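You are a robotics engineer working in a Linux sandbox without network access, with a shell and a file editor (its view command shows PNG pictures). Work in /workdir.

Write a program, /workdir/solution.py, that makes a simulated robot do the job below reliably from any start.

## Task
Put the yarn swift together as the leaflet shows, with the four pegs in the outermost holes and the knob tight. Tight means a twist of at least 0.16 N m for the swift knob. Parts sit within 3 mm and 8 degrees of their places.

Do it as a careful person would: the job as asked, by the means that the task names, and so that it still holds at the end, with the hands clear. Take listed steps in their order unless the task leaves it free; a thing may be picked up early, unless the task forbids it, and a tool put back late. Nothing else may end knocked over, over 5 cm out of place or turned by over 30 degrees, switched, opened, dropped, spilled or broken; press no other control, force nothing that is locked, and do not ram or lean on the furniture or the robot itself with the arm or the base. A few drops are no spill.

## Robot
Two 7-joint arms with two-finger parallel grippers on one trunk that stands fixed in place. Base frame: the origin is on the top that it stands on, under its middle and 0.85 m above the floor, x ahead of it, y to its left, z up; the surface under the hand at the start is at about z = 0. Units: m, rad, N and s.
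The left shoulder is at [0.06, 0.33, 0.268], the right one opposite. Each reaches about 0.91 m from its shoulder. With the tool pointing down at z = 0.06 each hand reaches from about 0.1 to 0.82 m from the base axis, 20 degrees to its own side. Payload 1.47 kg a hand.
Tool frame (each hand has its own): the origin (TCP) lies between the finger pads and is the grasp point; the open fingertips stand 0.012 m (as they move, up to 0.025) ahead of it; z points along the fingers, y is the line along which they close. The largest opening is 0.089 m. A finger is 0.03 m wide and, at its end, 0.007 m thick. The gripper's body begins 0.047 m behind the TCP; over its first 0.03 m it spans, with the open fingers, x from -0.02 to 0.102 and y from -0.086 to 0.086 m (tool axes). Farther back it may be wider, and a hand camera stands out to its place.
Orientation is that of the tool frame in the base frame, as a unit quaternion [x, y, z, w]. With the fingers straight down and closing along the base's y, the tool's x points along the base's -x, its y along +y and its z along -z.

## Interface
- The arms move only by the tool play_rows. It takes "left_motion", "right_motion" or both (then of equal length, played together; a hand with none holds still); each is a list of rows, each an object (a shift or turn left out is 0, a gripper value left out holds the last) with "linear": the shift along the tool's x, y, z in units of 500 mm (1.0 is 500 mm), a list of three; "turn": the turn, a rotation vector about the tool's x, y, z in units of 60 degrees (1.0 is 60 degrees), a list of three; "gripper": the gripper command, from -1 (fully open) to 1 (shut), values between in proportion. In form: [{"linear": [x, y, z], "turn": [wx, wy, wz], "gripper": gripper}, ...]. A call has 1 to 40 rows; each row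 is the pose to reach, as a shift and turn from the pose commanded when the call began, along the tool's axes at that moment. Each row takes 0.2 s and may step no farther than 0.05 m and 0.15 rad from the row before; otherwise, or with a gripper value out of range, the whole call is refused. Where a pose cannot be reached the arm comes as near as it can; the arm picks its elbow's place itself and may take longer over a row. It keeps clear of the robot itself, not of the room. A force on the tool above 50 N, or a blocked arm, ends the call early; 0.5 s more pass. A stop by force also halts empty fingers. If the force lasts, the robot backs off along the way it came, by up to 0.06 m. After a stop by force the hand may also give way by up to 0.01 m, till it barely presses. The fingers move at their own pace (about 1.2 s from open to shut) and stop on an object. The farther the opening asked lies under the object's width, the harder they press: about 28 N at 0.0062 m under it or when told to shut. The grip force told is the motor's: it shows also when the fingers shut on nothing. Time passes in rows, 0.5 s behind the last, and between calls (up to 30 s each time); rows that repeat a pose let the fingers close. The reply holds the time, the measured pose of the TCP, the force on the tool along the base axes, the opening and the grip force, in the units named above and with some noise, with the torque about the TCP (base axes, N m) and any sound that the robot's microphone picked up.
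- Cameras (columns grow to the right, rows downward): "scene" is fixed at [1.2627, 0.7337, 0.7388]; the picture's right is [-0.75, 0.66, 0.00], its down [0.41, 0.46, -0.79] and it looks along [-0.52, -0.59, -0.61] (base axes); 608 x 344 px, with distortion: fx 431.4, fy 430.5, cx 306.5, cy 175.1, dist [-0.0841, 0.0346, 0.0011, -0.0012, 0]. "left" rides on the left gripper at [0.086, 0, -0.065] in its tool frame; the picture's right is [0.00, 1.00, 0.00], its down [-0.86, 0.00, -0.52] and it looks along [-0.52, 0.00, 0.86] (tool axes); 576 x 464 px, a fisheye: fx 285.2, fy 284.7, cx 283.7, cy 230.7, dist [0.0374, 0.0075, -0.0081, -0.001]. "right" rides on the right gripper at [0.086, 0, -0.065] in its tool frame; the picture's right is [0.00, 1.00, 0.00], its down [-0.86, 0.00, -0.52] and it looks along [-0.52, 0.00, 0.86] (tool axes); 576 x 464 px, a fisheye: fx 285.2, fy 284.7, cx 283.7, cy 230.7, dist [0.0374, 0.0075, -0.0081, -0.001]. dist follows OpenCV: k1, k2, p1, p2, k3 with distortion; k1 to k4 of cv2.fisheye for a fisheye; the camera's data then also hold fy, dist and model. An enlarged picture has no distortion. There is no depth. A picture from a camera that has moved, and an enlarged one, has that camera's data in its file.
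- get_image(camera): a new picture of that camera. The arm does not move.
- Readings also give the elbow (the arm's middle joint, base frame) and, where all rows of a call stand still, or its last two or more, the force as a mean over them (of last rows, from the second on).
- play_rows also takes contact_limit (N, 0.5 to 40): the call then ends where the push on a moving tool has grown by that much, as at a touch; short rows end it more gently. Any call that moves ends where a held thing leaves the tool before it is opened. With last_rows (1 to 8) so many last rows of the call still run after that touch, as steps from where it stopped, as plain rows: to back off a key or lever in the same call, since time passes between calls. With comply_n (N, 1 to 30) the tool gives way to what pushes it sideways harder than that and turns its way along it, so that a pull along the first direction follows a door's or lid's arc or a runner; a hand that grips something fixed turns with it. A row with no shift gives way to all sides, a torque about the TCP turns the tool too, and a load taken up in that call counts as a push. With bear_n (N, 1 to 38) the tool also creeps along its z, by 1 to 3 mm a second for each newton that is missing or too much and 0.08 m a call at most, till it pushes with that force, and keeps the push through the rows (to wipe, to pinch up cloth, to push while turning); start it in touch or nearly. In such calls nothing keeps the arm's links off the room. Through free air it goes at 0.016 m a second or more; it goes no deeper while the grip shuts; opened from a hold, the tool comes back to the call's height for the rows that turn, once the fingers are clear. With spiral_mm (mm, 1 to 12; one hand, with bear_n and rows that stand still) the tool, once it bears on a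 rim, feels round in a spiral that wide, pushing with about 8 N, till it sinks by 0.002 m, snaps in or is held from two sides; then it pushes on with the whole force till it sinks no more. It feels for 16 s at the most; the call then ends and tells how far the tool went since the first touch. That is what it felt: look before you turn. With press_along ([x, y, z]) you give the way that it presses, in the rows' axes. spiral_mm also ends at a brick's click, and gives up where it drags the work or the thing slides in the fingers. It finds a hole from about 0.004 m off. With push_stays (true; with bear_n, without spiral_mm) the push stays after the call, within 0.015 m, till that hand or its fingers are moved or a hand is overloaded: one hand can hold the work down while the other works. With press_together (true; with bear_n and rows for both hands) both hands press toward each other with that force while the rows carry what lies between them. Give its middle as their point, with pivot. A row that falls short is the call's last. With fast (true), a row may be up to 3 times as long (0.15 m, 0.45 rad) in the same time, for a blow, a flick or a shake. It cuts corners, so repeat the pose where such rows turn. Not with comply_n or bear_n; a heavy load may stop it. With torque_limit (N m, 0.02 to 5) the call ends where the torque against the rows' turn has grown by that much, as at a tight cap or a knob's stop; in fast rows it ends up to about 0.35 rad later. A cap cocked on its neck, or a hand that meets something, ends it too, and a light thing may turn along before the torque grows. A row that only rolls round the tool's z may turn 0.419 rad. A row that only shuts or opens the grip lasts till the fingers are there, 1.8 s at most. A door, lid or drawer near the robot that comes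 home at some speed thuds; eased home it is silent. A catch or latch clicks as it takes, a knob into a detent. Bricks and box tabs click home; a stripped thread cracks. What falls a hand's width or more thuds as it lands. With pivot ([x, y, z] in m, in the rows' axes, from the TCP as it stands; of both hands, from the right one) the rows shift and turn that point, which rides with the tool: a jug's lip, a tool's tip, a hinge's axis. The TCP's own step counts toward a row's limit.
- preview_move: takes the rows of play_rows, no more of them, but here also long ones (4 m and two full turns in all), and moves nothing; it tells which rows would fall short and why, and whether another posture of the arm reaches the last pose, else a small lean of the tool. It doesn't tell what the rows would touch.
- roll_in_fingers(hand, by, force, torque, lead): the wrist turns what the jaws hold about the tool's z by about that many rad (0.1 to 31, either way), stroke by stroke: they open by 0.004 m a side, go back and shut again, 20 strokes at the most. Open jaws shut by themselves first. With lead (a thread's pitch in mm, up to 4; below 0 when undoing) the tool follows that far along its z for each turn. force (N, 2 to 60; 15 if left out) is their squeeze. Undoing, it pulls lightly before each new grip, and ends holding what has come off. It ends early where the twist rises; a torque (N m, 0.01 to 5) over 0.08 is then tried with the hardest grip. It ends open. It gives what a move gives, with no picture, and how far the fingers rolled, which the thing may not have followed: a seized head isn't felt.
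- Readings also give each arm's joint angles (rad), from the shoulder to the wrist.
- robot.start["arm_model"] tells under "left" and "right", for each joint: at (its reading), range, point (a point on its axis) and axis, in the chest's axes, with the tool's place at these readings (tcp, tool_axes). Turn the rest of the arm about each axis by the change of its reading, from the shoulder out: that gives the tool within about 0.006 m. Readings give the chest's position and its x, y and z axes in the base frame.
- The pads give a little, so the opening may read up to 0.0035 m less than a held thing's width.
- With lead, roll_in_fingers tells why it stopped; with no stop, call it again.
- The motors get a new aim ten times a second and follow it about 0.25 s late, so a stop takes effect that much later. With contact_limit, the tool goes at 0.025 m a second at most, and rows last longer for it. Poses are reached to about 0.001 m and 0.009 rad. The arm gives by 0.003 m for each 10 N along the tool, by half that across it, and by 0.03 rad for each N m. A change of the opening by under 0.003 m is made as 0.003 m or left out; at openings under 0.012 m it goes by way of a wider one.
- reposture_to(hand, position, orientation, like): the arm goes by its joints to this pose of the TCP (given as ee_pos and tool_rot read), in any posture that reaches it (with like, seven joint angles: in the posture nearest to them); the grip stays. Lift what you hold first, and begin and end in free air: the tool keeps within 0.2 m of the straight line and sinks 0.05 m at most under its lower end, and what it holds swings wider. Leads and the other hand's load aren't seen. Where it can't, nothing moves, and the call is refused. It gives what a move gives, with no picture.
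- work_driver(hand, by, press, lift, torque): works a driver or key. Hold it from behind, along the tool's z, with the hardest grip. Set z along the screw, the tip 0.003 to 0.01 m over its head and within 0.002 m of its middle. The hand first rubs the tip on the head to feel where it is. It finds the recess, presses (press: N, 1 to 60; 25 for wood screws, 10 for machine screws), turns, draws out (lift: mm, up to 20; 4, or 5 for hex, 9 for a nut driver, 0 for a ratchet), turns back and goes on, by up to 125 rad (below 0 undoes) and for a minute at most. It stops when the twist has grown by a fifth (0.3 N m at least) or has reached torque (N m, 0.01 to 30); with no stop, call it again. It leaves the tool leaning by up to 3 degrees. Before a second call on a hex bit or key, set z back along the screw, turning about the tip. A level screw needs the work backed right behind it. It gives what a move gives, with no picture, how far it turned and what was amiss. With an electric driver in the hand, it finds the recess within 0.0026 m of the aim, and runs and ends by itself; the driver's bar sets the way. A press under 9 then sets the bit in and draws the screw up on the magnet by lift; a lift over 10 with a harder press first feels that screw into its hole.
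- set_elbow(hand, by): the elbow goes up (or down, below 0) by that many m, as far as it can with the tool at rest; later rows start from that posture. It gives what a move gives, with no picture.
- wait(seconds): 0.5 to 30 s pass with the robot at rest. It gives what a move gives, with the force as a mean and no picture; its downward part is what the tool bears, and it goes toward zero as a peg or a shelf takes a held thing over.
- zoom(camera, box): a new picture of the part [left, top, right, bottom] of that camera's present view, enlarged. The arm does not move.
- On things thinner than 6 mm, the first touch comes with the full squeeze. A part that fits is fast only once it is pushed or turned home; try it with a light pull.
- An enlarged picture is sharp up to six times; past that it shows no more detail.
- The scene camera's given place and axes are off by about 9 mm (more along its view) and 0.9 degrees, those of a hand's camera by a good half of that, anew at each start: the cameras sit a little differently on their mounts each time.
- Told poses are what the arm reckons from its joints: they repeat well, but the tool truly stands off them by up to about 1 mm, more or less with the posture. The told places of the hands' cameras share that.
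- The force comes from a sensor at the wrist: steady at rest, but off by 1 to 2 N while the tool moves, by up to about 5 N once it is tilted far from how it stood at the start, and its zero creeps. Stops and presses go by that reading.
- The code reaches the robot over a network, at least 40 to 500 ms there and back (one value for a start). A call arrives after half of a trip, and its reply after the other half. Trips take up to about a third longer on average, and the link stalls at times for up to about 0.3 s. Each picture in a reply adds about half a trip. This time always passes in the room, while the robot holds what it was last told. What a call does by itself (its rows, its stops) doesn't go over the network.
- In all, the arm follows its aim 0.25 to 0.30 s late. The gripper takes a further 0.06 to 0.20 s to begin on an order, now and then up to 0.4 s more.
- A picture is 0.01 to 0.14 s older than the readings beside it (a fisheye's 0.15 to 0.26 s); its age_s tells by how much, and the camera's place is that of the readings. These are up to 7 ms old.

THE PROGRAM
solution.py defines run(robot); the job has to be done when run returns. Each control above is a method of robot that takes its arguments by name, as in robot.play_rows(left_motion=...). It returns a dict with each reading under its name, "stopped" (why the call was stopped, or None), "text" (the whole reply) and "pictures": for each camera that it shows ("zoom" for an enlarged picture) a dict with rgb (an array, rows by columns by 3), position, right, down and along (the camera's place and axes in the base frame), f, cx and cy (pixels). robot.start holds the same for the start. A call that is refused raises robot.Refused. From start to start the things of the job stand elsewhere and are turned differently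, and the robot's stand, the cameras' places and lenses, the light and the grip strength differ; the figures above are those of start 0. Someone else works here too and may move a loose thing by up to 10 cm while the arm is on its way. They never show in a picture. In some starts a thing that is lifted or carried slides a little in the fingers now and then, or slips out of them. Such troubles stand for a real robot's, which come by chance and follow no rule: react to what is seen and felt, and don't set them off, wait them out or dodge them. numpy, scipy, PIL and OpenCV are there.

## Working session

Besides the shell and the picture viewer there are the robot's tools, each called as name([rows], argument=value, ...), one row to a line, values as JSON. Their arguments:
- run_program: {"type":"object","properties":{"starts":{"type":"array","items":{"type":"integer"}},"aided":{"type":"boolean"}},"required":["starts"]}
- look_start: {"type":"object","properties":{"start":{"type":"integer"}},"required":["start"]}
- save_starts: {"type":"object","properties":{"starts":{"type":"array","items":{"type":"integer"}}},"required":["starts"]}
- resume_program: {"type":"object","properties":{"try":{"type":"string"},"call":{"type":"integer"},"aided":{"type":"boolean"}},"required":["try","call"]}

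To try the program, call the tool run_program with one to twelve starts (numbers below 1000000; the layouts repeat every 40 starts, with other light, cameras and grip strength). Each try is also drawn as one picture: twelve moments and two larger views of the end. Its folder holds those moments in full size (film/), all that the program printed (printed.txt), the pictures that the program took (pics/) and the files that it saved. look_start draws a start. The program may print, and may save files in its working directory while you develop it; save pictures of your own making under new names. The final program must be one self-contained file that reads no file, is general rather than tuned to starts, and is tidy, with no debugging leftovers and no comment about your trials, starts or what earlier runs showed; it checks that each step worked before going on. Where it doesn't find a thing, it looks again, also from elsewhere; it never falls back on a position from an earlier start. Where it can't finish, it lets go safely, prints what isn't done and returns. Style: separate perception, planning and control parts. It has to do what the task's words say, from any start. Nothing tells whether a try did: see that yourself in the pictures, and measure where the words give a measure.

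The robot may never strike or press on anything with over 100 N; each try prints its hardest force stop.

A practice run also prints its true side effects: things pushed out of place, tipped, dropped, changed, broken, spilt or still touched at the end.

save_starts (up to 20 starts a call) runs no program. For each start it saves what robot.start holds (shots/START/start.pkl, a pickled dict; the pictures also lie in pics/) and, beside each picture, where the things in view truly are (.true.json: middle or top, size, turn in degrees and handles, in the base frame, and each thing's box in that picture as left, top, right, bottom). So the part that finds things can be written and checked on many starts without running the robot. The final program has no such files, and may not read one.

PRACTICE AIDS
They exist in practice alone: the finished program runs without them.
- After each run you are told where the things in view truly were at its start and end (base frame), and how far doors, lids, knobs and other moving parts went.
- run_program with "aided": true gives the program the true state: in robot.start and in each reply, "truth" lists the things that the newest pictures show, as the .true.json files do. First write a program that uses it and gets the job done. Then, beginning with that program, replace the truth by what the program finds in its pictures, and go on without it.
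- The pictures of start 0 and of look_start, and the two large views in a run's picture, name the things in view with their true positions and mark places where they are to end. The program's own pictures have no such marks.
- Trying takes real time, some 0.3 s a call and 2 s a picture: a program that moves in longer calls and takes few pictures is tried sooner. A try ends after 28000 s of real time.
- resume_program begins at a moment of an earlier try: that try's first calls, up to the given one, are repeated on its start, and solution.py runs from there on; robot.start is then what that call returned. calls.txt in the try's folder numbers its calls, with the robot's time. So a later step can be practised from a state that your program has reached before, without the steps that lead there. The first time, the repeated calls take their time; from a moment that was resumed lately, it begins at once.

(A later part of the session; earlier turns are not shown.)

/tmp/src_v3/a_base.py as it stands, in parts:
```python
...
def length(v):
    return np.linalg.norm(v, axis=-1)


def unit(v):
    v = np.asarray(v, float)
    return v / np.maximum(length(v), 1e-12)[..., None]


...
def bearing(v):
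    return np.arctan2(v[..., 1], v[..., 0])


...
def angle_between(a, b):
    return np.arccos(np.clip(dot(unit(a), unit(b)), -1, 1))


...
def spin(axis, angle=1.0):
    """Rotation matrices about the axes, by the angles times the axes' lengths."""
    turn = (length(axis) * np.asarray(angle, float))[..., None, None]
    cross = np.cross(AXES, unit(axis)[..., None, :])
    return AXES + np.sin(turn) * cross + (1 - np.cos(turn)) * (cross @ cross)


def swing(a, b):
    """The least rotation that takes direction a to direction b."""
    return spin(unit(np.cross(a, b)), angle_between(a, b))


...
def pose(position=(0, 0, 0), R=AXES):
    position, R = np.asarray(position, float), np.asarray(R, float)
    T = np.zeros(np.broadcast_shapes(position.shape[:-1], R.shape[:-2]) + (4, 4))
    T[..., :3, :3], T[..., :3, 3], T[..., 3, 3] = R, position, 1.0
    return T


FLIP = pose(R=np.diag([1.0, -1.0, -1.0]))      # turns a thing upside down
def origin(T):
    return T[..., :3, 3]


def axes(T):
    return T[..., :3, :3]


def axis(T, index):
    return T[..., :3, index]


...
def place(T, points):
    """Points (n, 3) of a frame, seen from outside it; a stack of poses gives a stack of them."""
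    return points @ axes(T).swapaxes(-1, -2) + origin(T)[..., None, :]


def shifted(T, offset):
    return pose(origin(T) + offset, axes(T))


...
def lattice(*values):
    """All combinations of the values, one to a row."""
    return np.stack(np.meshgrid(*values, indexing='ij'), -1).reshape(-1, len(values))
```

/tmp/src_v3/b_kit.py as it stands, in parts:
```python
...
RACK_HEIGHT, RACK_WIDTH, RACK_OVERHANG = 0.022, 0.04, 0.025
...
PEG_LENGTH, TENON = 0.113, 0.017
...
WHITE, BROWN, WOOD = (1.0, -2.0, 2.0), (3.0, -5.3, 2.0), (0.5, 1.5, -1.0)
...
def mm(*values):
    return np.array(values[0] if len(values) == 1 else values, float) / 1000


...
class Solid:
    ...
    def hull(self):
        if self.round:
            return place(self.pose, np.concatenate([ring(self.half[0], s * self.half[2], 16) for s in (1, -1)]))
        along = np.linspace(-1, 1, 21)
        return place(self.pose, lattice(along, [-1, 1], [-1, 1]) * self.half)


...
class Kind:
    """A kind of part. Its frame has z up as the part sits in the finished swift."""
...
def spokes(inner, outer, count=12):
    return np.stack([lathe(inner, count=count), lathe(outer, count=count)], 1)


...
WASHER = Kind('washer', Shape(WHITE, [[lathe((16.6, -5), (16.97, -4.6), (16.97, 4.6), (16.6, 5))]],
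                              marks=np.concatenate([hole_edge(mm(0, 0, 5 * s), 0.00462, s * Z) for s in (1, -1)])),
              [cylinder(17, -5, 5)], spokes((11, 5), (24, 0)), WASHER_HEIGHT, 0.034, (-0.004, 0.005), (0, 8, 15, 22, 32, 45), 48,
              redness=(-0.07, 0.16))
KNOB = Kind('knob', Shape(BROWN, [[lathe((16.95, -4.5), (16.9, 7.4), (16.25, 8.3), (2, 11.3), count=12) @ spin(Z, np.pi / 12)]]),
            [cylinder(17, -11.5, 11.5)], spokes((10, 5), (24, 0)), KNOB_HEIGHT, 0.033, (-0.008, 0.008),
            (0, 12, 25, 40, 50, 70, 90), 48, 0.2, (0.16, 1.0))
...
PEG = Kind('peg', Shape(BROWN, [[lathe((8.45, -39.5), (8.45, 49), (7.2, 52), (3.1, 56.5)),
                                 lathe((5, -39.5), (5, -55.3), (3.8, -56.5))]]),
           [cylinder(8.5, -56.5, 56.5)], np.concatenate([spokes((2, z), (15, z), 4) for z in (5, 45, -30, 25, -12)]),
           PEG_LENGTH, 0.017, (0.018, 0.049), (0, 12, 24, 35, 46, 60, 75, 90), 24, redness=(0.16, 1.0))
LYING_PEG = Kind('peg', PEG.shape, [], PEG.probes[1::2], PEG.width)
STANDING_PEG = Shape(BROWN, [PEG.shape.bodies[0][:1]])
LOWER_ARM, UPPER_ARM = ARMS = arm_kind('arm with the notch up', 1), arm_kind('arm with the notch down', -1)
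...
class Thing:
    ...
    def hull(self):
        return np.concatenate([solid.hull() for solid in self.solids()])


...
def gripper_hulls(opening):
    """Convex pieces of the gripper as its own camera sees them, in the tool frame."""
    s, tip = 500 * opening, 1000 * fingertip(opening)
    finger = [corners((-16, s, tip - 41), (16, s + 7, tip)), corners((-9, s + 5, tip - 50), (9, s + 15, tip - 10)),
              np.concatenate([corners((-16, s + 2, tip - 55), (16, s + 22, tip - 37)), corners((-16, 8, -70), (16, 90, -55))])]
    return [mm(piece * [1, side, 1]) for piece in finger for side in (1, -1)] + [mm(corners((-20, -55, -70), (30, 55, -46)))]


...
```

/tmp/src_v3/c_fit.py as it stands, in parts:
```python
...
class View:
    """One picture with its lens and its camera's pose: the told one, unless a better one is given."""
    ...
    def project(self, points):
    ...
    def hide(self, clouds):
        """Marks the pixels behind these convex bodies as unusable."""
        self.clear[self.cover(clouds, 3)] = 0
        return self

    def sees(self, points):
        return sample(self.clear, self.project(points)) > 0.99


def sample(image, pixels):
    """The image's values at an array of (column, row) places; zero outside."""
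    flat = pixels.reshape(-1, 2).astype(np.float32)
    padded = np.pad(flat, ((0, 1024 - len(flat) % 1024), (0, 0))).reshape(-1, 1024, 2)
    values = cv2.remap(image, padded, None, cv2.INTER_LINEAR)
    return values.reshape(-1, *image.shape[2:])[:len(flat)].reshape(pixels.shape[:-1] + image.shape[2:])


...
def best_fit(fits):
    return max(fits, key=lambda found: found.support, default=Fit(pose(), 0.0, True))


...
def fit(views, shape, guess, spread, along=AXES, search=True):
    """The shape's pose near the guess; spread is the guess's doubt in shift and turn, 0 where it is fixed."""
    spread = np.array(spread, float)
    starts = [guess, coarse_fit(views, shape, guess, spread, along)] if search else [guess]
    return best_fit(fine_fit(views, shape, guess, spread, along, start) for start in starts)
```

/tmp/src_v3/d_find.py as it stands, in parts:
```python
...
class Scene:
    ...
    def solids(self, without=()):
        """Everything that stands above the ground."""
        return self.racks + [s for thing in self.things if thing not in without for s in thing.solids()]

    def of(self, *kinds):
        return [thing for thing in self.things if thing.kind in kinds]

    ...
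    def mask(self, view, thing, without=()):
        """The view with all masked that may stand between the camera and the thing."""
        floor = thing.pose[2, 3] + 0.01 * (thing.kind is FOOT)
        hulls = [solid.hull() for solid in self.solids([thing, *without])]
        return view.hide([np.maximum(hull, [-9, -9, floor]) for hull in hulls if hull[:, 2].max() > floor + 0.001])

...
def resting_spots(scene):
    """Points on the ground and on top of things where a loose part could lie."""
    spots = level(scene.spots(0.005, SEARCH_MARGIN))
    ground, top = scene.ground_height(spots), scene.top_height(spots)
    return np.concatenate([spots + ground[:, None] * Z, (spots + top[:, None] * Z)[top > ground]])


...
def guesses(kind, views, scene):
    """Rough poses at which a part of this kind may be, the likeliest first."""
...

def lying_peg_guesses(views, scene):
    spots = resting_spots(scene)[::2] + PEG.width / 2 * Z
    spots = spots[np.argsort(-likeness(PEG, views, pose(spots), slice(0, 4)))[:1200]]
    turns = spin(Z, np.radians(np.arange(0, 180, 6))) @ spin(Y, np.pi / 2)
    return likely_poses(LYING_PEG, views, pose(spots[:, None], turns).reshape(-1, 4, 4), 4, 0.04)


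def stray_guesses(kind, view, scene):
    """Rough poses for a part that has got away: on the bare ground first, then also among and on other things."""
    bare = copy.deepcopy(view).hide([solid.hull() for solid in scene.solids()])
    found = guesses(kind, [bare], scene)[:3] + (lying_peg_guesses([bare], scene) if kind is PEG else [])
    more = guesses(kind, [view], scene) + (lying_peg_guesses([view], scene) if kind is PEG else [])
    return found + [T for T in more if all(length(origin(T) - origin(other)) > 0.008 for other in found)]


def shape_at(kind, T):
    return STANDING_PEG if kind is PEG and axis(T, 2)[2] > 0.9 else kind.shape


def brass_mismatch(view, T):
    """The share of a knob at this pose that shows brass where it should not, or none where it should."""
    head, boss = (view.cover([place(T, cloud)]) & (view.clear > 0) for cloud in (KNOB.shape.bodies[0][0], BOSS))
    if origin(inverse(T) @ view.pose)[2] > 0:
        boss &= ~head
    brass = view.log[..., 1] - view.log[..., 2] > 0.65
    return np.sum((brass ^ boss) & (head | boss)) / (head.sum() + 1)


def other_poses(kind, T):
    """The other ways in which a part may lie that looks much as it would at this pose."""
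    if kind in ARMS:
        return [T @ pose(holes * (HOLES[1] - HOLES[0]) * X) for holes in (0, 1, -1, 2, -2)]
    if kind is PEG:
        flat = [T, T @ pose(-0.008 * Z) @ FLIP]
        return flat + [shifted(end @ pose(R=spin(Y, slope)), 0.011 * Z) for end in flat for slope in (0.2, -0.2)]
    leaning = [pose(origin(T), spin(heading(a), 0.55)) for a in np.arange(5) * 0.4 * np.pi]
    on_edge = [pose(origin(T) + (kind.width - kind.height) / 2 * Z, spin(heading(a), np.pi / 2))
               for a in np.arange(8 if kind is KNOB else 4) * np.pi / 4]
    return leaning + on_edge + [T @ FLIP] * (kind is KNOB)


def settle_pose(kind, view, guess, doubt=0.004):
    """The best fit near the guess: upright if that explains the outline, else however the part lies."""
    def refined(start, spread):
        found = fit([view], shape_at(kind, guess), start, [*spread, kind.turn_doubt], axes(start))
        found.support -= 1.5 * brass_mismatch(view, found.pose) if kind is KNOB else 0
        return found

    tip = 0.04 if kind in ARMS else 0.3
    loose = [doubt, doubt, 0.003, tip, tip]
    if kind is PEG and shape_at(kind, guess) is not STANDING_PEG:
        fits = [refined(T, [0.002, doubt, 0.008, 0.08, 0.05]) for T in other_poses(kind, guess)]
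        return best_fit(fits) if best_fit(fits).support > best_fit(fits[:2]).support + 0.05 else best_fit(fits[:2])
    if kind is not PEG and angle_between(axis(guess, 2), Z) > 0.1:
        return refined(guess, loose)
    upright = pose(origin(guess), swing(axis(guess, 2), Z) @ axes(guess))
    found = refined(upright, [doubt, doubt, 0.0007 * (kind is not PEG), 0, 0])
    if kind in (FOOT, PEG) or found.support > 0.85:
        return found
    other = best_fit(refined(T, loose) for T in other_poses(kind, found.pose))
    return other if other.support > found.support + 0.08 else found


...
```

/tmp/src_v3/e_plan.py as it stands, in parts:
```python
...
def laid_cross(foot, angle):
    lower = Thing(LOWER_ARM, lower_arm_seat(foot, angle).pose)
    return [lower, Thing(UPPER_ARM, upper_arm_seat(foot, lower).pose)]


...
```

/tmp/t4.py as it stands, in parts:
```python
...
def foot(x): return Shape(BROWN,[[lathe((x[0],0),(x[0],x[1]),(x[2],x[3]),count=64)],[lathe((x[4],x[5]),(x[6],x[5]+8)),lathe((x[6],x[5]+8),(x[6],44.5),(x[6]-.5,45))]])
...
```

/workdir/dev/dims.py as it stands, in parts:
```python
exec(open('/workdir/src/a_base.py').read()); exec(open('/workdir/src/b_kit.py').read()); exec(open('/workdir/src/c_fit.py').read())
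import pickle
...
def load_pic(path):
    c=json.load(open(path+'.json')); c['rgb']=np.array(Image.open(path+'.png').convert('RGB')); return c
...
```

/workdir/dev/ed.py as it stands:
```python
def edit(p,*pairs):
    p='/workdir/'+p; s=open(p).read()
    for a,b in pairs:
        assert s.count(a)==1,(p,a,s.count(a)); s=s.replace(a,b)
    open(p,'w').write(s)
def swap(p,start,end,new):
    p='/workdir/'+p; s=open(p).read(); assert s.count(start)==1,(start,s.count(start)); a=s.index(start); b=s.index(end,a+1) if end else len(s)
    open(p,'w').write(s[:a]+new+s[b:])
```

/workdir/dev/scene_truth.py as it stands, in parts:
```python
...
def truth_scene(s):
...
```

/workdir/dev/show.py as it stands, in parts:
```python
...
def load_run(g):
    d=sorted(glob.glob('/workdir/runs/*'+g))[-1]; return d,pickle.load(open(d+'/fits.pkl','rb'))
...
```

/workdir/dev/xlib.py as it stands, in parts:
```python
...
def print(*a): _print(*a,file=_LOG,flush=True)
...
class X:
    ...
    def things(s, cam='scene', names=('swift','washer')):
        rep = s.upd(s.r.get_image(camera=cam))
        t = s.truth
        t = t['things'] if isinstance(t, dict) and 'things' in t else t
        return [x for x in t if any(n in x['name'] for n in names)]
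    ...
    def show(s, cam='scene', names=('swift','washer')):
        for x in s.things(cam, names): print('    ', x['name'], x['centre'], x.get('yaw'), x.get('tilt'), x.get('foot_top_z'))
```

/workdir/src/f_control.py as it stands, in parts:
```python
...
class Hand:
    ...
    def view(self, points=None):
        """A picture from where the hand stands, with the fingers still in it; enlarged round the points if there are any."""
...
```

View /workdir/m1.png

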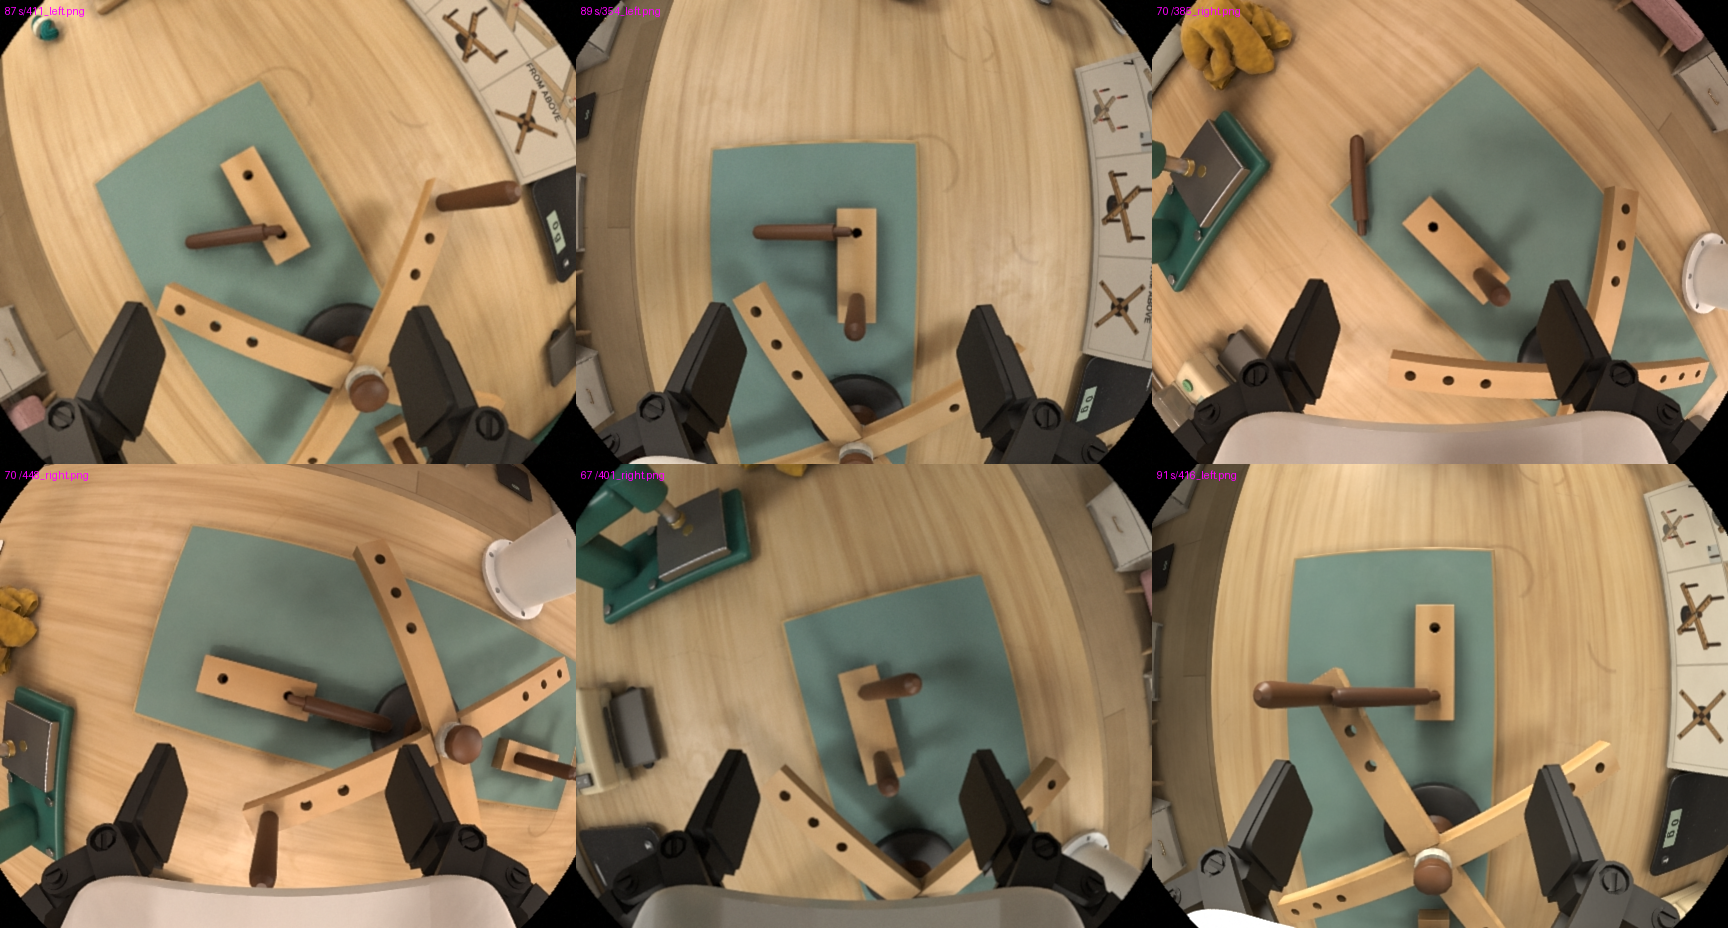

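```bash
cd /workdir && cat src/c_fit.py | sed -n 1,203p
```

```text
# ======================================================================================
# Perception: cameras and outline fitting
# ======================================================================================

class View:
    """One picture with its lens and its camera's pose: the told one, unless a better one is given."""

    def __init__(self, picture, camera=None):
        told = np.array([picture['right'], picture['down'], picture['along']]).T
        self.pose = pose(picture['position'], Rotation.from_matrix(told).as_matrix()) if camera is None else camera
        self.focal = np.array([picture['f'], picture.get('fy', picture['f'])])
        self.centre = np.array([picture['cx'], picture['cy']])
        self.model, self.dist = picture.get('model'), picture.get('dist')
        self.rgb = cv2.GaussianBlur(picture['rgb'].astype(np.float32), (0, 0), 0.7)
        self.log = np.log(self.rgb + 8)
        self.clear = np.zeros(self.rgb.shape[:2], np.float32)      # 1 where nothing known is in the way
        self.clear[3:-3, 3:-3] = 1
        if self.model == 'fisheye':
            rows, columns = np.indices(self.clear.shape)
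            self.clear[np.hypot(columns - self.centre[0], rows - self.centre[1]) > 1.02 * self.focal[0]] = 0

    def project(self, points):
        local = (points - origin(self.pose)) @ axes(self.pose)
        flat = local[..., :2] / np.maximum(local[..., 2:], 1e-3)
        r2 = dot(flat, flat)[..., None]
        if self.model == 'fisheye':
            r = np.sqrt(r2) + 1e-9
            flat = flat / r * np.arctan(r) * np.polyval([*self.dist[::-1], 1], np.arctan(r) ** 2)
        elif self.model:
            k1, k2, p1, p2, k3 = self.dist
            r2 = np.minimum(r2, 1.5)
            flat = flat * (np.polyval([k3, k2, k1, 1], r2) + 2 * (flat @ [p2, p1])[..., None]) + r2 * [p2, p1]
        return np.clip(flat * self.focal + self.centre, -9000, 9000)

    def scale(self, point):
        """Pixels to the metre at that point."""
        return self.focal[0] / max((point - origin(self.pose)) @ axis(self.pose, 2), 0.03)

    def cover(self, clouds, margin=0):
        """Which pixels these convex bodies cover."""
        covered = np.zeros(self.clear.shape, np.uint8)
        for cloud in clouds:
            cloud = cloud[(cloud - origin(self.pose)) @ axis(self.pose, 2) > 0.004]
            if len(cloud) > 2:
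                hull = cv2.convexHull(self.project(cloud).astype(np.int32))
                cv2.fillConvexPoly(covered, hull, 1)
                cv2.polylines(covered, [hull], True, 1, 2 * margin)
        return covered > 0

    def hide(self, clouds):
        """Marks the pixels behind these convex bodies as unusable."""
        self.clear[self.cover(clouds, 3)] = 0
        return self

    def sees(self, points):
        return sample(self.clear, self.project(points)) > 0.99


def sample(image, pixels):
    """The image's values at an array of (column, row) places; zero outside."""
    flat = pixels.reshape(-1, 2).astype(np.float32)
    padded = np.pad(flat, ((0, 1024 - len(flat) % 1024), (0, 0))).reshape(-1, 1024, 2)
    values = cv2.remap(image, padded, None, cv2.INTER_LINEAR)
    return values.reshape(-1, *image.shape[2:])[:len(flat)].reshape(pixels.shape[:-1] + image.shape[2:])


def quarter_turn(v):
    return np.stack([v[..., 1], -v[..., 0]], -1)


def silhouette(view, T, clouds, count):
    """Points on the outline of a union of convex bodies, and the outward directions in the picture."""
    hulls = []
    for cloud in clouds:
        pixels = view.project(place(T, cloud)).astype(np.float32)
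        order = cv2.convexHull(pixels, returnPoints=False)[:, 0]
        hulls.append((cloud[order], pixels[order], length(np.roll(pixels[order], -1, 0) - pixels[order])))
    step = sum(sides.sum() for *_, sides in hulls) / count + 1e-6
    points, normals = [], []
    for cloud, pixels, sides in hulls:
        ends = np.cumsum(sides)
        run = np.arange(step / 2, ends[-1], step)
        this = np.searchsorted(ends, run)
        following = (this + 1) % len(cloud)
        share = (1 - (ends[this] - run) / sides[this])[:, None]
        spots = pixels[this] + share * (pixels[following] - pixels[this])
        bare = np.ones(len(run), bool)
        for _, other, _ in hulls:
            if other is not pixels:
                outward = unit(quarter_turn(np.roll(other, -1, 0) - other))
                bare &= dot(spots[:, None] - other, outward).max(1) > 1.0
        points.append((cloud[this] + share * (cloud[following] - cloud[this]))[bare])
        normals.append(unit(quarter_turn(pixels[following] - pixels[this]))[bare])
    return np.concatenate(points), np.concatenate(normals)


def outline(view, shape, T):
    """The shape's edges that the view shows at pose T: points in its own frame, normals in the picture, and which are marks."""
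    found = [(*silhouette(view, T, clouds, 90), False) for clouds in shape.bodies]
    eye = origin(inverse(T) @ view.pose)
    for edges in (shape.edges, shape.marks):
        points, tangent, outward, face = edges.swapaxes(0, 1)
        facing = (dot(unit(eye - points), face) > 0.2) | (length(face) == 0)
        spots, ahead, aside = (view.project(place(T, points + 1e-4 * v)) for v in (0, tangent, outward))
        normals = unit(quarter_turn(ahead - spots))
        normals *= np.sign(dot(normals, aside - spots))[:, None]
        found.append((points[facing], normals[facing], edges is shape.marks))
    points, normals, marked = (np.concatenate(part) for part in zip(*[(p, n, np.full(len(p), m)) for p, n, m in found]))
    seen = view.sees(place(T, points))
    return points[seen], normals[seen], marked[seen]


def coarse_fit(views, shape, guess, spread, along):
    """Cross-entropy search for the pose whose outline has the shape's tone inside it."""
    random = np.random.default_rng(0)
    free = spread > 0
    mean, cover = np.zeros(6), np.diag(spread[free] ** 2)
    tones = [view.log @ np.float32(shape.tone) for view in views]
    for blur in np.geomspace(np.clip(0.4 * spread[:3].max(), 0.0008, 0.003), 0.0004, 6):
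        changes = np.tile(mean, (500, 1))
        changes[1:, free] += random.multivariate_normal(np.zeros(free.sum()), cover, 499)
        poses = nudged(guess, changes, along)
        scores = [-0.004 * length(changes[:, free] / spread[free]) ** 2]
        for view, tone in zip(views, tones):
            points, normals, _ = outline(view, shape, poses[0])
            if len(points) > 8:
                sigma = np.clip(blur * view.scale(origin(poses[0])), 0.8, 14)
                soft = cv2.GaussianBlur(tone, (0, 0), sigma)
                keep = np.unique(np.linspace(0, len(points) - 1, 160).astype(int))
                spots, across = view.project(place(poses, points[keep])), 1.3 * sigma * normals[keep]
                step = np.tanh((sample(soft, spots - across) - sample(soft, spots + across)) / 0.3)
                scores.append((step * sample(view.clear, spots + across) * sample(view.clear, spots - across)).mean(1))
        elite = changes[np.argsort(-sum(scores))[:30]]
        mean = elite[:10].mean(0)
        cover = 0.15 * cover + 1.2 * np.atleast_2d(np.cov(elite[:, free].T))
    return nudged(guess, mean, along)


def find_edges(view, shape, spots, normals, reach):
    """Along each normal, the offset of the best colour edge, and how far it can be trusted (0 to 1)."""
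    steps = np.arange(-reach - 3, reach + 4)
    line = spots[:, None] + steps[:, None] * normals[:, None]
    colour = sum(sample(view.rgb, line + side * quarter_turn(normals)[:, None]) for side in (-1.2, 0, 1.2)) / 3
    tone = np.log(colour + 8) @ shape.tone
    slope = length(colour[:, 3:-1] - colour[:, 1:-3])
    drop = tone[:, :-4] - tone[:, 4:]
    before, here, after = slope[:, :-2], slope[:, 1:-1], slope[:, 2:]
    trust = np.tanh(here / 14) * (0.2 + 0.8 * np.tanh(np.maximum(drop[:, 1:-1], 0) / 0.12))
    trust *= (here >= before) & (here >= after)
    best = np.argmax(trust * np.exp(-0.7 * (steps[3:-3] / reach) ** 2), 1)[:, None]
    before, here, after, trust = (np.take_along_axis(v, best, 1)[:, 0] for v in (before, here, after, trust))
    return steps[3:-3][best[:, 0]] + np.clip(0.5 * (after - before) / (2 * here - before - after + 1e-6), -1, 1), trust


FAIR_SUPPORT, GOOD_SUPPORT, SURE_SUPPORT = 0.45, 0.6, 0.72


@dataclass
class Fit:
    pose: np.ndarray
    support: float          # the share of the visible outline that lies on edges, in the worst view
    hidden: bool            # too little of the outline is in view to tell

    @property
    def good(self):
        return self.support > GOOD_SUPPORT and not self.hidden


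def best_fit(fits):
    return max(fits, key=lambda found: found.support, default=Fit(pose(), 0.0, True))


def fine_fit(views, shape, guess, spread, along, start):
    """Robust least squares from a start that is right to a few pixels, with the guess as the prior."""
    T, probes = start, np.diag(spread) * 1e-3
    for reach in (8, 6, 4, 4, 3, 3, 3):
        offset = np.concatenate([origin(T) - origin(guess), rotation_vector(T @ inverse(guess))])
        offset = (offset.reshape(2, 3) @ along).ravel() / np.where(spread > 0, spread, np.inf)
        rows, targets, shares = [np.eye(6)], [-offset], []
        for view in views:
            points, normals, marked = outline(view, shape, T)
            if len(points) < 12:
                continue
            spots = view.project(place(T, points))
            gaps, trust = find_edges(view, shape, spots, normals, reach)
            slopes = dot(view.project(place(nudged(T, probes, along), points)) - spots, normals).T * 1e3
            root = np.sqrt(trust / (1 + (gaps / (0.2 * reach)) ** 2) ** 1.5)
            rows.append(slopes * root[:, None])
            targets.append(gaps * root)
            on_edge = (np.abs(gaps) < 0.8 + 0.0002 * view.scale(origin(T))) * np.minimum(trust / 0.6, 1)
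            shares.append(np.mean([on_edge[group].mean() for group in (marked, ~marked) if group.sum() > 5]))
        A, b = np.concatenate(rows), np.concatenate(targets)
        T = nudged(T, np.linalg.solve(A.T @ A, A.T @ b) * spread, along)
    return Fit(T, min(shares, default=0.0), len(b) < 6 + 25)


def fit(views, shape, guess, spread, along=AXES, search=True):
    """The shape's pose near the guess; spread is the guess's doubt in shift and turn, 0 where it is fixed."""
    spread = np.array(spread, float)
    starts = [guess, coarse_fit(views, shape, guess, spread, along)] if search else [guess]
    return best_fit(fine_fit(views, shape, guess, spread, along, start) for start in starts)
```

```bash
cd /workdir && cat > /tmp/p3.py <<'EOF'
exec(open('/workdir/dev/ed.py').read())
edit('src/b_kit.py',
('''LYING_PEG = Kind('peg', PEG.shape, [], PEG.probes[1::2], PEG.width)
''','''PEG_PROBES = np.concatenate([PEG.probes[1::2], spokes((0, -48), (10, -48), 4)[1::2], mm([[(0, 0, 48), (0, 0, 66)]] * 2)])
'''))
swap('src/d_find.py','def lying_peg_guesses','def shape_at','''def stray_guesses(kind, view, scene):
    """Rough poses for a part that has got away: on the bare ground first, then also among and on other things."""
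    bare = copy.deepcopy(view).hide([solid.hull() for solid in scene.solids()])
    found, more = guesses(kind, [bare], scene)[:3], guesses(kind, [view], scene)
    return found + [T for T in more if all(length(origin(T) - origin(other)) > 0.008 for other in found)]


def peg_likeness(view, middles, directions, probes):
    """From -1 to 1 for each peg that has its middle there and lies that way: whether the view shows it."""
    across = unit(np.cross(directions, middles - origin(view.pose)))
    points = middles[:, None, None] + probes[..., 1:2] * across[:, None, None] + probes[..., 2:] * directions[:, None, None]
    pixels = view.project(points)
    tone = sample(view.log @ np.float32(BROWN), pixels)
    return (np.tanh((tone[..., 0] - tone[..., 1]) / 0.25) * sample(view.clear, pixels).min(-1)).mean(1)


def find_fallen_peg(views, scene):
    """A peg that lies or leans with its tenon on something, by views from two sides; None if there is none."""
    views = [scene.mask(copy.deepcopy(view), Thing(PEG, shifted(scene.board, (RACK_HEIGHT + 0.004) * Z))) for view in views]
    tips = resting_spots(scene) + 0.005 * Z
    brown = np.min([np.where(view.sees(tips), sample(view.log @ np.float32(BROWN), view.project(tips)), -9) for view in views], 0)
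    yaw, tilt, _ = np.radians(lattice(np.arange(0, 360, 8), np.arange(9, 110, 9), [0])).T
    directions = np.tile(spin(Z, yaw) @ spin(Y, tilt) @ Z, (200, 1))
    middles = np.repeat(tips[np.argsort(-brown)[:200]], len(yaw), axis=0) + PEG_LENGTH / 2 * directions
    for probes, count in ((PEG_PROBES[:8:2], 4000), (PEG_PROBES, 8)):
        best = np.argsort(-sum(peg_likeness(view, middles, directions, probes) for view in views))[:count]
        middles, directions = middles[best], directions[best]
    starts = [pose(middle, swing(Z, way * direction)) for middle, direction in zip(middles, directions) for way in (1, -1)]
    found = best_fit(fit(views, PEG.shape, T, [0.004, 0.004, 0.008, 0.1, 0.1, 0], axes(T)) for T in starts)
    return found.pose if found.good else None


''')
edit('src/d_find.py',
('''    if kind is PEG:
        flat = [T, T @ pose(-0.008 * Z) @ FLIP]
        return flat + [shifted(end @ pose(R=spin(Y, slope)), 0.011 * Z) for end in flat for slope in (0.2, -0.2)]
''',''),
('''    tip = 0.04 if kind in ARMS else 0.3
''','''    tip = 0.3 if kind in (WASHER, KNOB) else 0.04
'''),
('''    if kind is PEG and shape_at(kind, guess) is not STANDING_PEG:
        fits = [refined(T, [0.002, doubt, 0.008, 0.08, 0.05]) for T in other_poses(kind, guess)]
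        return best_fit(fits) if best_fit(fits).support > best_fit(fits[:2]).support + 0.05 else best_fit(fits[:2])
    if kind is not PEG and angle_between(axis(guess, 2), Z) > 0.1:
''','''    if angle_between(axis(guess, 2), Z) > 0.1:
'''))
EOF
python3 /tmp/p3.py; grep -n "def swing" -A8 src/a_base.py; grep -n "def lattice" -A4 src/a_base.py
cat > /tmp/t31.py <<'EOF'
exec(open('/workdir/dev/show.py').read().split("if __name__")[0]); exec(open('/workdir/dev/scene_truth.py').read().split('\n',1)[1])
def scene_for(s,angle,gone,fitted):
    sc=truth_scene(s%40); foot=sc.things[0]; pegs=sc.of(PEG); sc.things=[foot]+[p for p in pegs if not any(length(origin(p.pose)[:2]-g)<0.01 for g in gone)]
    cross=laid_cross(foot,np.radians(angle)); top=[Thing(WASHER,shifted(foot.pose,0.05*Z)),Thing(WASHER,shifted(foot.pose,0.08*Z)),Thing(KNOB,shifted(foot.pose,0.097*Z))]
    fp=[Thing(PEG,pose([x,y,0.123])) for x,y in fitted]; sc.fitted=cross+top+fp; sc.things+=sc.fitted; return sc
def overviews(s,first,n=4):
    d,F=load_run('028_start%d'%s); fs=[f for f in sorted(glob.glob(d+'/pics/*.png')) if not f.split('/')[-1].startswith('000')]
    byidx={f['views'][0]['index']:f['views'][0] for f in F}; out=[]
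    for k in range(first-1,len(fs)-1):
        if 'zoom' not in fs[k] and k+2 in byidx and 'zoom' in fs[k+1]:
            v=byidx[k+2]; w=View(load_pic(fs[k][:-4]),v['pose']); w.hide([place(v['tool'],h) for h in gripper_hulls(v['opening'])]); out.append(w)
            if len(out)==n: break
    return out
CASES={'89':(89,91,-150,[(.875,.187)],[],(0.876,0.248,0.027)),'70b':(70,119,-8,[(.486,-.397),(.437,-.348)],[(.506,-.263)],(0.399,-0.307,0.038)),
 '67':(67,102,-15,[(.486,-.397)],[],(0.474,-0.408,0.078)),'91':(91,106,-150,[(.875,.187),(.805,.187)],[(.807,.28)],(0.805,0.225,0.067)),
 '87':(87,122,-124,[(.875,.187),(.805,.187)],[(.803,.09)],(0.829,0.234,0.031))}
if __name__=='__main__':
    R={}
    for name,(s,p,a,gone,fitted,true) in CASES.items():
        sc=scene_for(s,a,gone,fitted); V=overviews(s,p)
        for i in range(len(V)-1):
            t0=time.time(); T=find_fallen_peg(V[i:i+2],sc)
            ang=np.degrees(angle_between(origin(V[i].pose)-true,origin(V[i+1].pose)-true))
            print(name,i,'apart %.0f'%ang,'dist',[round(float(length(origin(v.pose)-true)),2) for v in V[i:i+2]],None if T is None else ((origin(T)-true)*1000,'tilt %.0f'%np.degrees(angle_between(axis(T,2),Z)),'%.0f'%np.degrees(bearing(axis(T,2)))),'%.1fs'%(time.time()-t0))
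            if T is not None and length(origin(T)-true)<0.004: R[name]=T
    pickle.dump(R,open('/tmp/fallen.pkl','wb'))
EOF
python3 /tmp/t31.py
```

```text
70:def swing(a, b):
71-    """The least rotation that takes direction a to direction b."""
72-    return spin(unit(np.cross(a, b)), angle_between(a, b))
73-
74-
75-def rotate(R, v):
76-    return np.einsum('...ij,...j->...i', R, v)
77-
78-
136:def lattice(*values):
137-    """All combinations of the values, one to a row."""
138-    return np.stack(np.meshgrid(*values, indexing='ij'), -1).reshape(-1, len(values))
89 0 apart 13 dist [0.3, 0.29] (array([ 0.1 , -3.  , -7.03]), 'tilt 86', '90') 3.0s
89 1 apart 0 dist [0.29, 0.29] (array([ 0.66, -7.03, 16.49]), 'tilt 73', '89') 2.8s
89 2 apart 8 dist [0.29, 0.29] (array([ 0.06, -1.09, -0.01]), 'tilt 100', '90') 3.0s
70b 0 apart 53 dist [0.29, 0.37] None 2.8s
70b 1 apart 21 dist [0.37, 0.49] None 2.7s
70b 2 apart 43 dist [0.49, 0.3] None 2.9s
67 0 apart 39 dist [0.24, 0.28] (array([-0.06, -0.86,  0.1 ]), 'tilt 19', '-140') 2.8s
67 1 apart 31 dist [0.28, 0.35] (array([ 0.45, -1.07,  0.08]), 'tilt 20', '-141') 2.6s
67 2 apart 20 dist [0.35, 0.49] None 2.9s
91 0 apart 40 dist [0.26, 0.28] (array([ 0.08,  0.52, -0.23]), 'tilt 47', '89') 2.9s
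91 1 apart 47 dist [0.28, 0.32] (array([-0.78, -0.42, -3.14]), 'tilt 49', '90') 2.9s
91 2 apart 25 dist [0.32, 0.46] None 3.0s
87 0 apart 27 dist [0.14, 0.29] None 3.3s
87 1 apart 1 dist [0.29, 0.29] (array([ 0.17, -0.37, -0.47]), 'tilt 108', '69') 3.0s
87 2 apart 0 dist [0.29, 0.29] (array([ 0.2 , -0.49, -0.55]), 'tilt 108', '69') 3.1s
```

```bash
cd /workdir && ls src dev && wc -l src/* && diff -r src /tmp/src_v3 | head -200
```

```text
dev:
ba.pkl
build.py
corr0.npy
dims.py
drop.py
e1.py
e2.py
e3.py
e4.py
e5.py
e6.py
e7.py
e8.py
e9.py
ed.py
hook.py
kin0.py
last.sh
lg.sh
lib.py
mont.py
refit.py
scene_truth.py
shorts.py
show.py
t_board.py
t_cal.py
t_grip.py
t_kin.py
truth.py
xlib.py

src:
a_base.py
b_kit.py
c_fit.py
d_find.py
e_plan.py
f_control.py
g_job.py
   138 src/a_base.py
   197 src/b_kit.py
   203 src/c_fit.py
   309 src/d_find.py
   660 src/e_plan.py
   405 src/f_control.py
   360 src/g_job.py
  2272 total
diff -r src/b_kit.py /tmp/src_v3/b_kit.py
134c134
< PEG_PROBES = np.concatenate([PEG.probes[1::2], spokes((0, -48), (10, -48), 4)[1::2], mm([[(0, 0, 48), (0, 0, 66)]] * 2)])
---
> LYING_PEG = Kind('peg', PEG.shape, [], PEG.probes[1::2], PEG.width)
diff -r src/d_find.py /tmp/src_v3/d_find.py
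172a173,179
> def lying_peg_guesses(views, scene):
>     spots = resting_spots(scene)[::2] + PEG.width / 2 * Z
>     spots = spots[np.argsort(-likeness(PEG, views, pose(spots), slice(0, 4)))[:1200]]
>     turns = spin(Z, np.radians(np.arange(0, 180, 6))) @ spin(Y, np.pi / 2)
>     return likely_poses(LYING_PEG, views, pose(spots[:, None], turns).reshape(-1, 4, 4), 4, 0.04)
> 
> 
176c183,184
<     found, more = guesses(kind, [bare], scene)[:3], guesses(kind, [view], scene)
---
>     found = guesses(kind, [bare], scene)[:3] + (lying_peg_guesses([bare], scene) if kind is PEG else [])
>     more = guesses(kind, [view], scene) + (lying_peg_guesses([view], scene) if kind is PEG else [])
180,204d187
< def peg_likeness(view, middles, directions, probes):
<     """From -1 to 1 for each peg that has its middle there and lies that way: whether the view shows it."""
<     across = unit(np.cross(directions, middles - origin(view.pose)))
<     points = middles[:, None, None] + probes[..., 1:2] * across[:, None, None] + probes[..., 2:] * directions[:, None, None]
<     pixels = view.project(points)
<     tone = sample(view.log @ np.float32(BROWN), pixels)
<     return (np.tanh((tone[..., 0] - tone[..., 1]) / 0.25) * sample(view.clear, pixels).min(-1)).mean(1)
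< 
< 
< def find_fallen_peg(views, scene):
<     """A peg that lies or leans with its tenon on something, by views from two sides; None if there is none."""
<     views = [scene.mask(copy.deepcopy(view), Thing(PEG, shifted(scene.board, (RACK_HEIGHT + 0.004) * Z))) for view in views]
<     tips = resting_spots(scene) + 0.005 * Z
<     brown = np.min([np.where(view.sees(tips), sample(view.log @ np.float32(BROWN), view.project(tips)), -9) for view in views], 0)
<     yaw, tilt, _ = np.radians(lattice(np.arange(0, 360, 8), np.arange(9, 110, 9), [0])).T
<     directions = np.tile(spin(Z, yaw) @ spin(Y, tilt) @ Z, (200, 1))
<     middles = np.repeat(tips[np.argsort(-brown)[:200]], len(yaw), axis=0) + PEG_LENGTH / 2 * directions
<     for probes, count in ((PEG_PROBES[:8:2], 4000), (PEG_PROBES, 8)):
<         best = np.argsort(-sum(peg_likeness(view, middles, directions, probes) for view in views))[:count]
<         middles, directions = middles[best], directions[best]
<     starts = [pose(middle, swing(Z, way * direction)) for middle, direction in zip(middles, directions) for way in (1, -1)]
<     found = best_fit(fit(views, PEG.shape, T, [0.004, 0.004, 0.008, 0.1, 0.1, 0], axes(T)) for T in starts)
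<     return found.pose if found.good else None
< 
< 
221a205,207
>     if kind is PEG:
>         flat = [T, T @ pose(-0.008 * Z) @ FLIP]
>         return flat + [shifted(end @ pose(R=spin(Y, slope)), 0.011 * Z) for end in flat for slope in (0.2, -0.2)]
235c221
<     tip = 0.3 if kind in (WASHER, KNOB) else 0.04
---
>     tip = 0.04 if kind in ARMS else 0.3
237c223,226
<     if angle_between(axis(guess, 2), Z) > 0.1:
---
>     if kind is PEG and shape_at(kind, guess) is not STANDING_PEG:
>         fits = [refined(T, [0.002, doubt, 0.008, 0.08, 0.05]) for T in other_poses(kind, guess)]
>         return best_fit(fits) if best_fit(fits).support > best_fit(fits[:2]).support + 0.05 else best_fit(fits[:2])
>     if kind is not PEG and angle_between(axis(guess, 2), Z) > 0.1:
```

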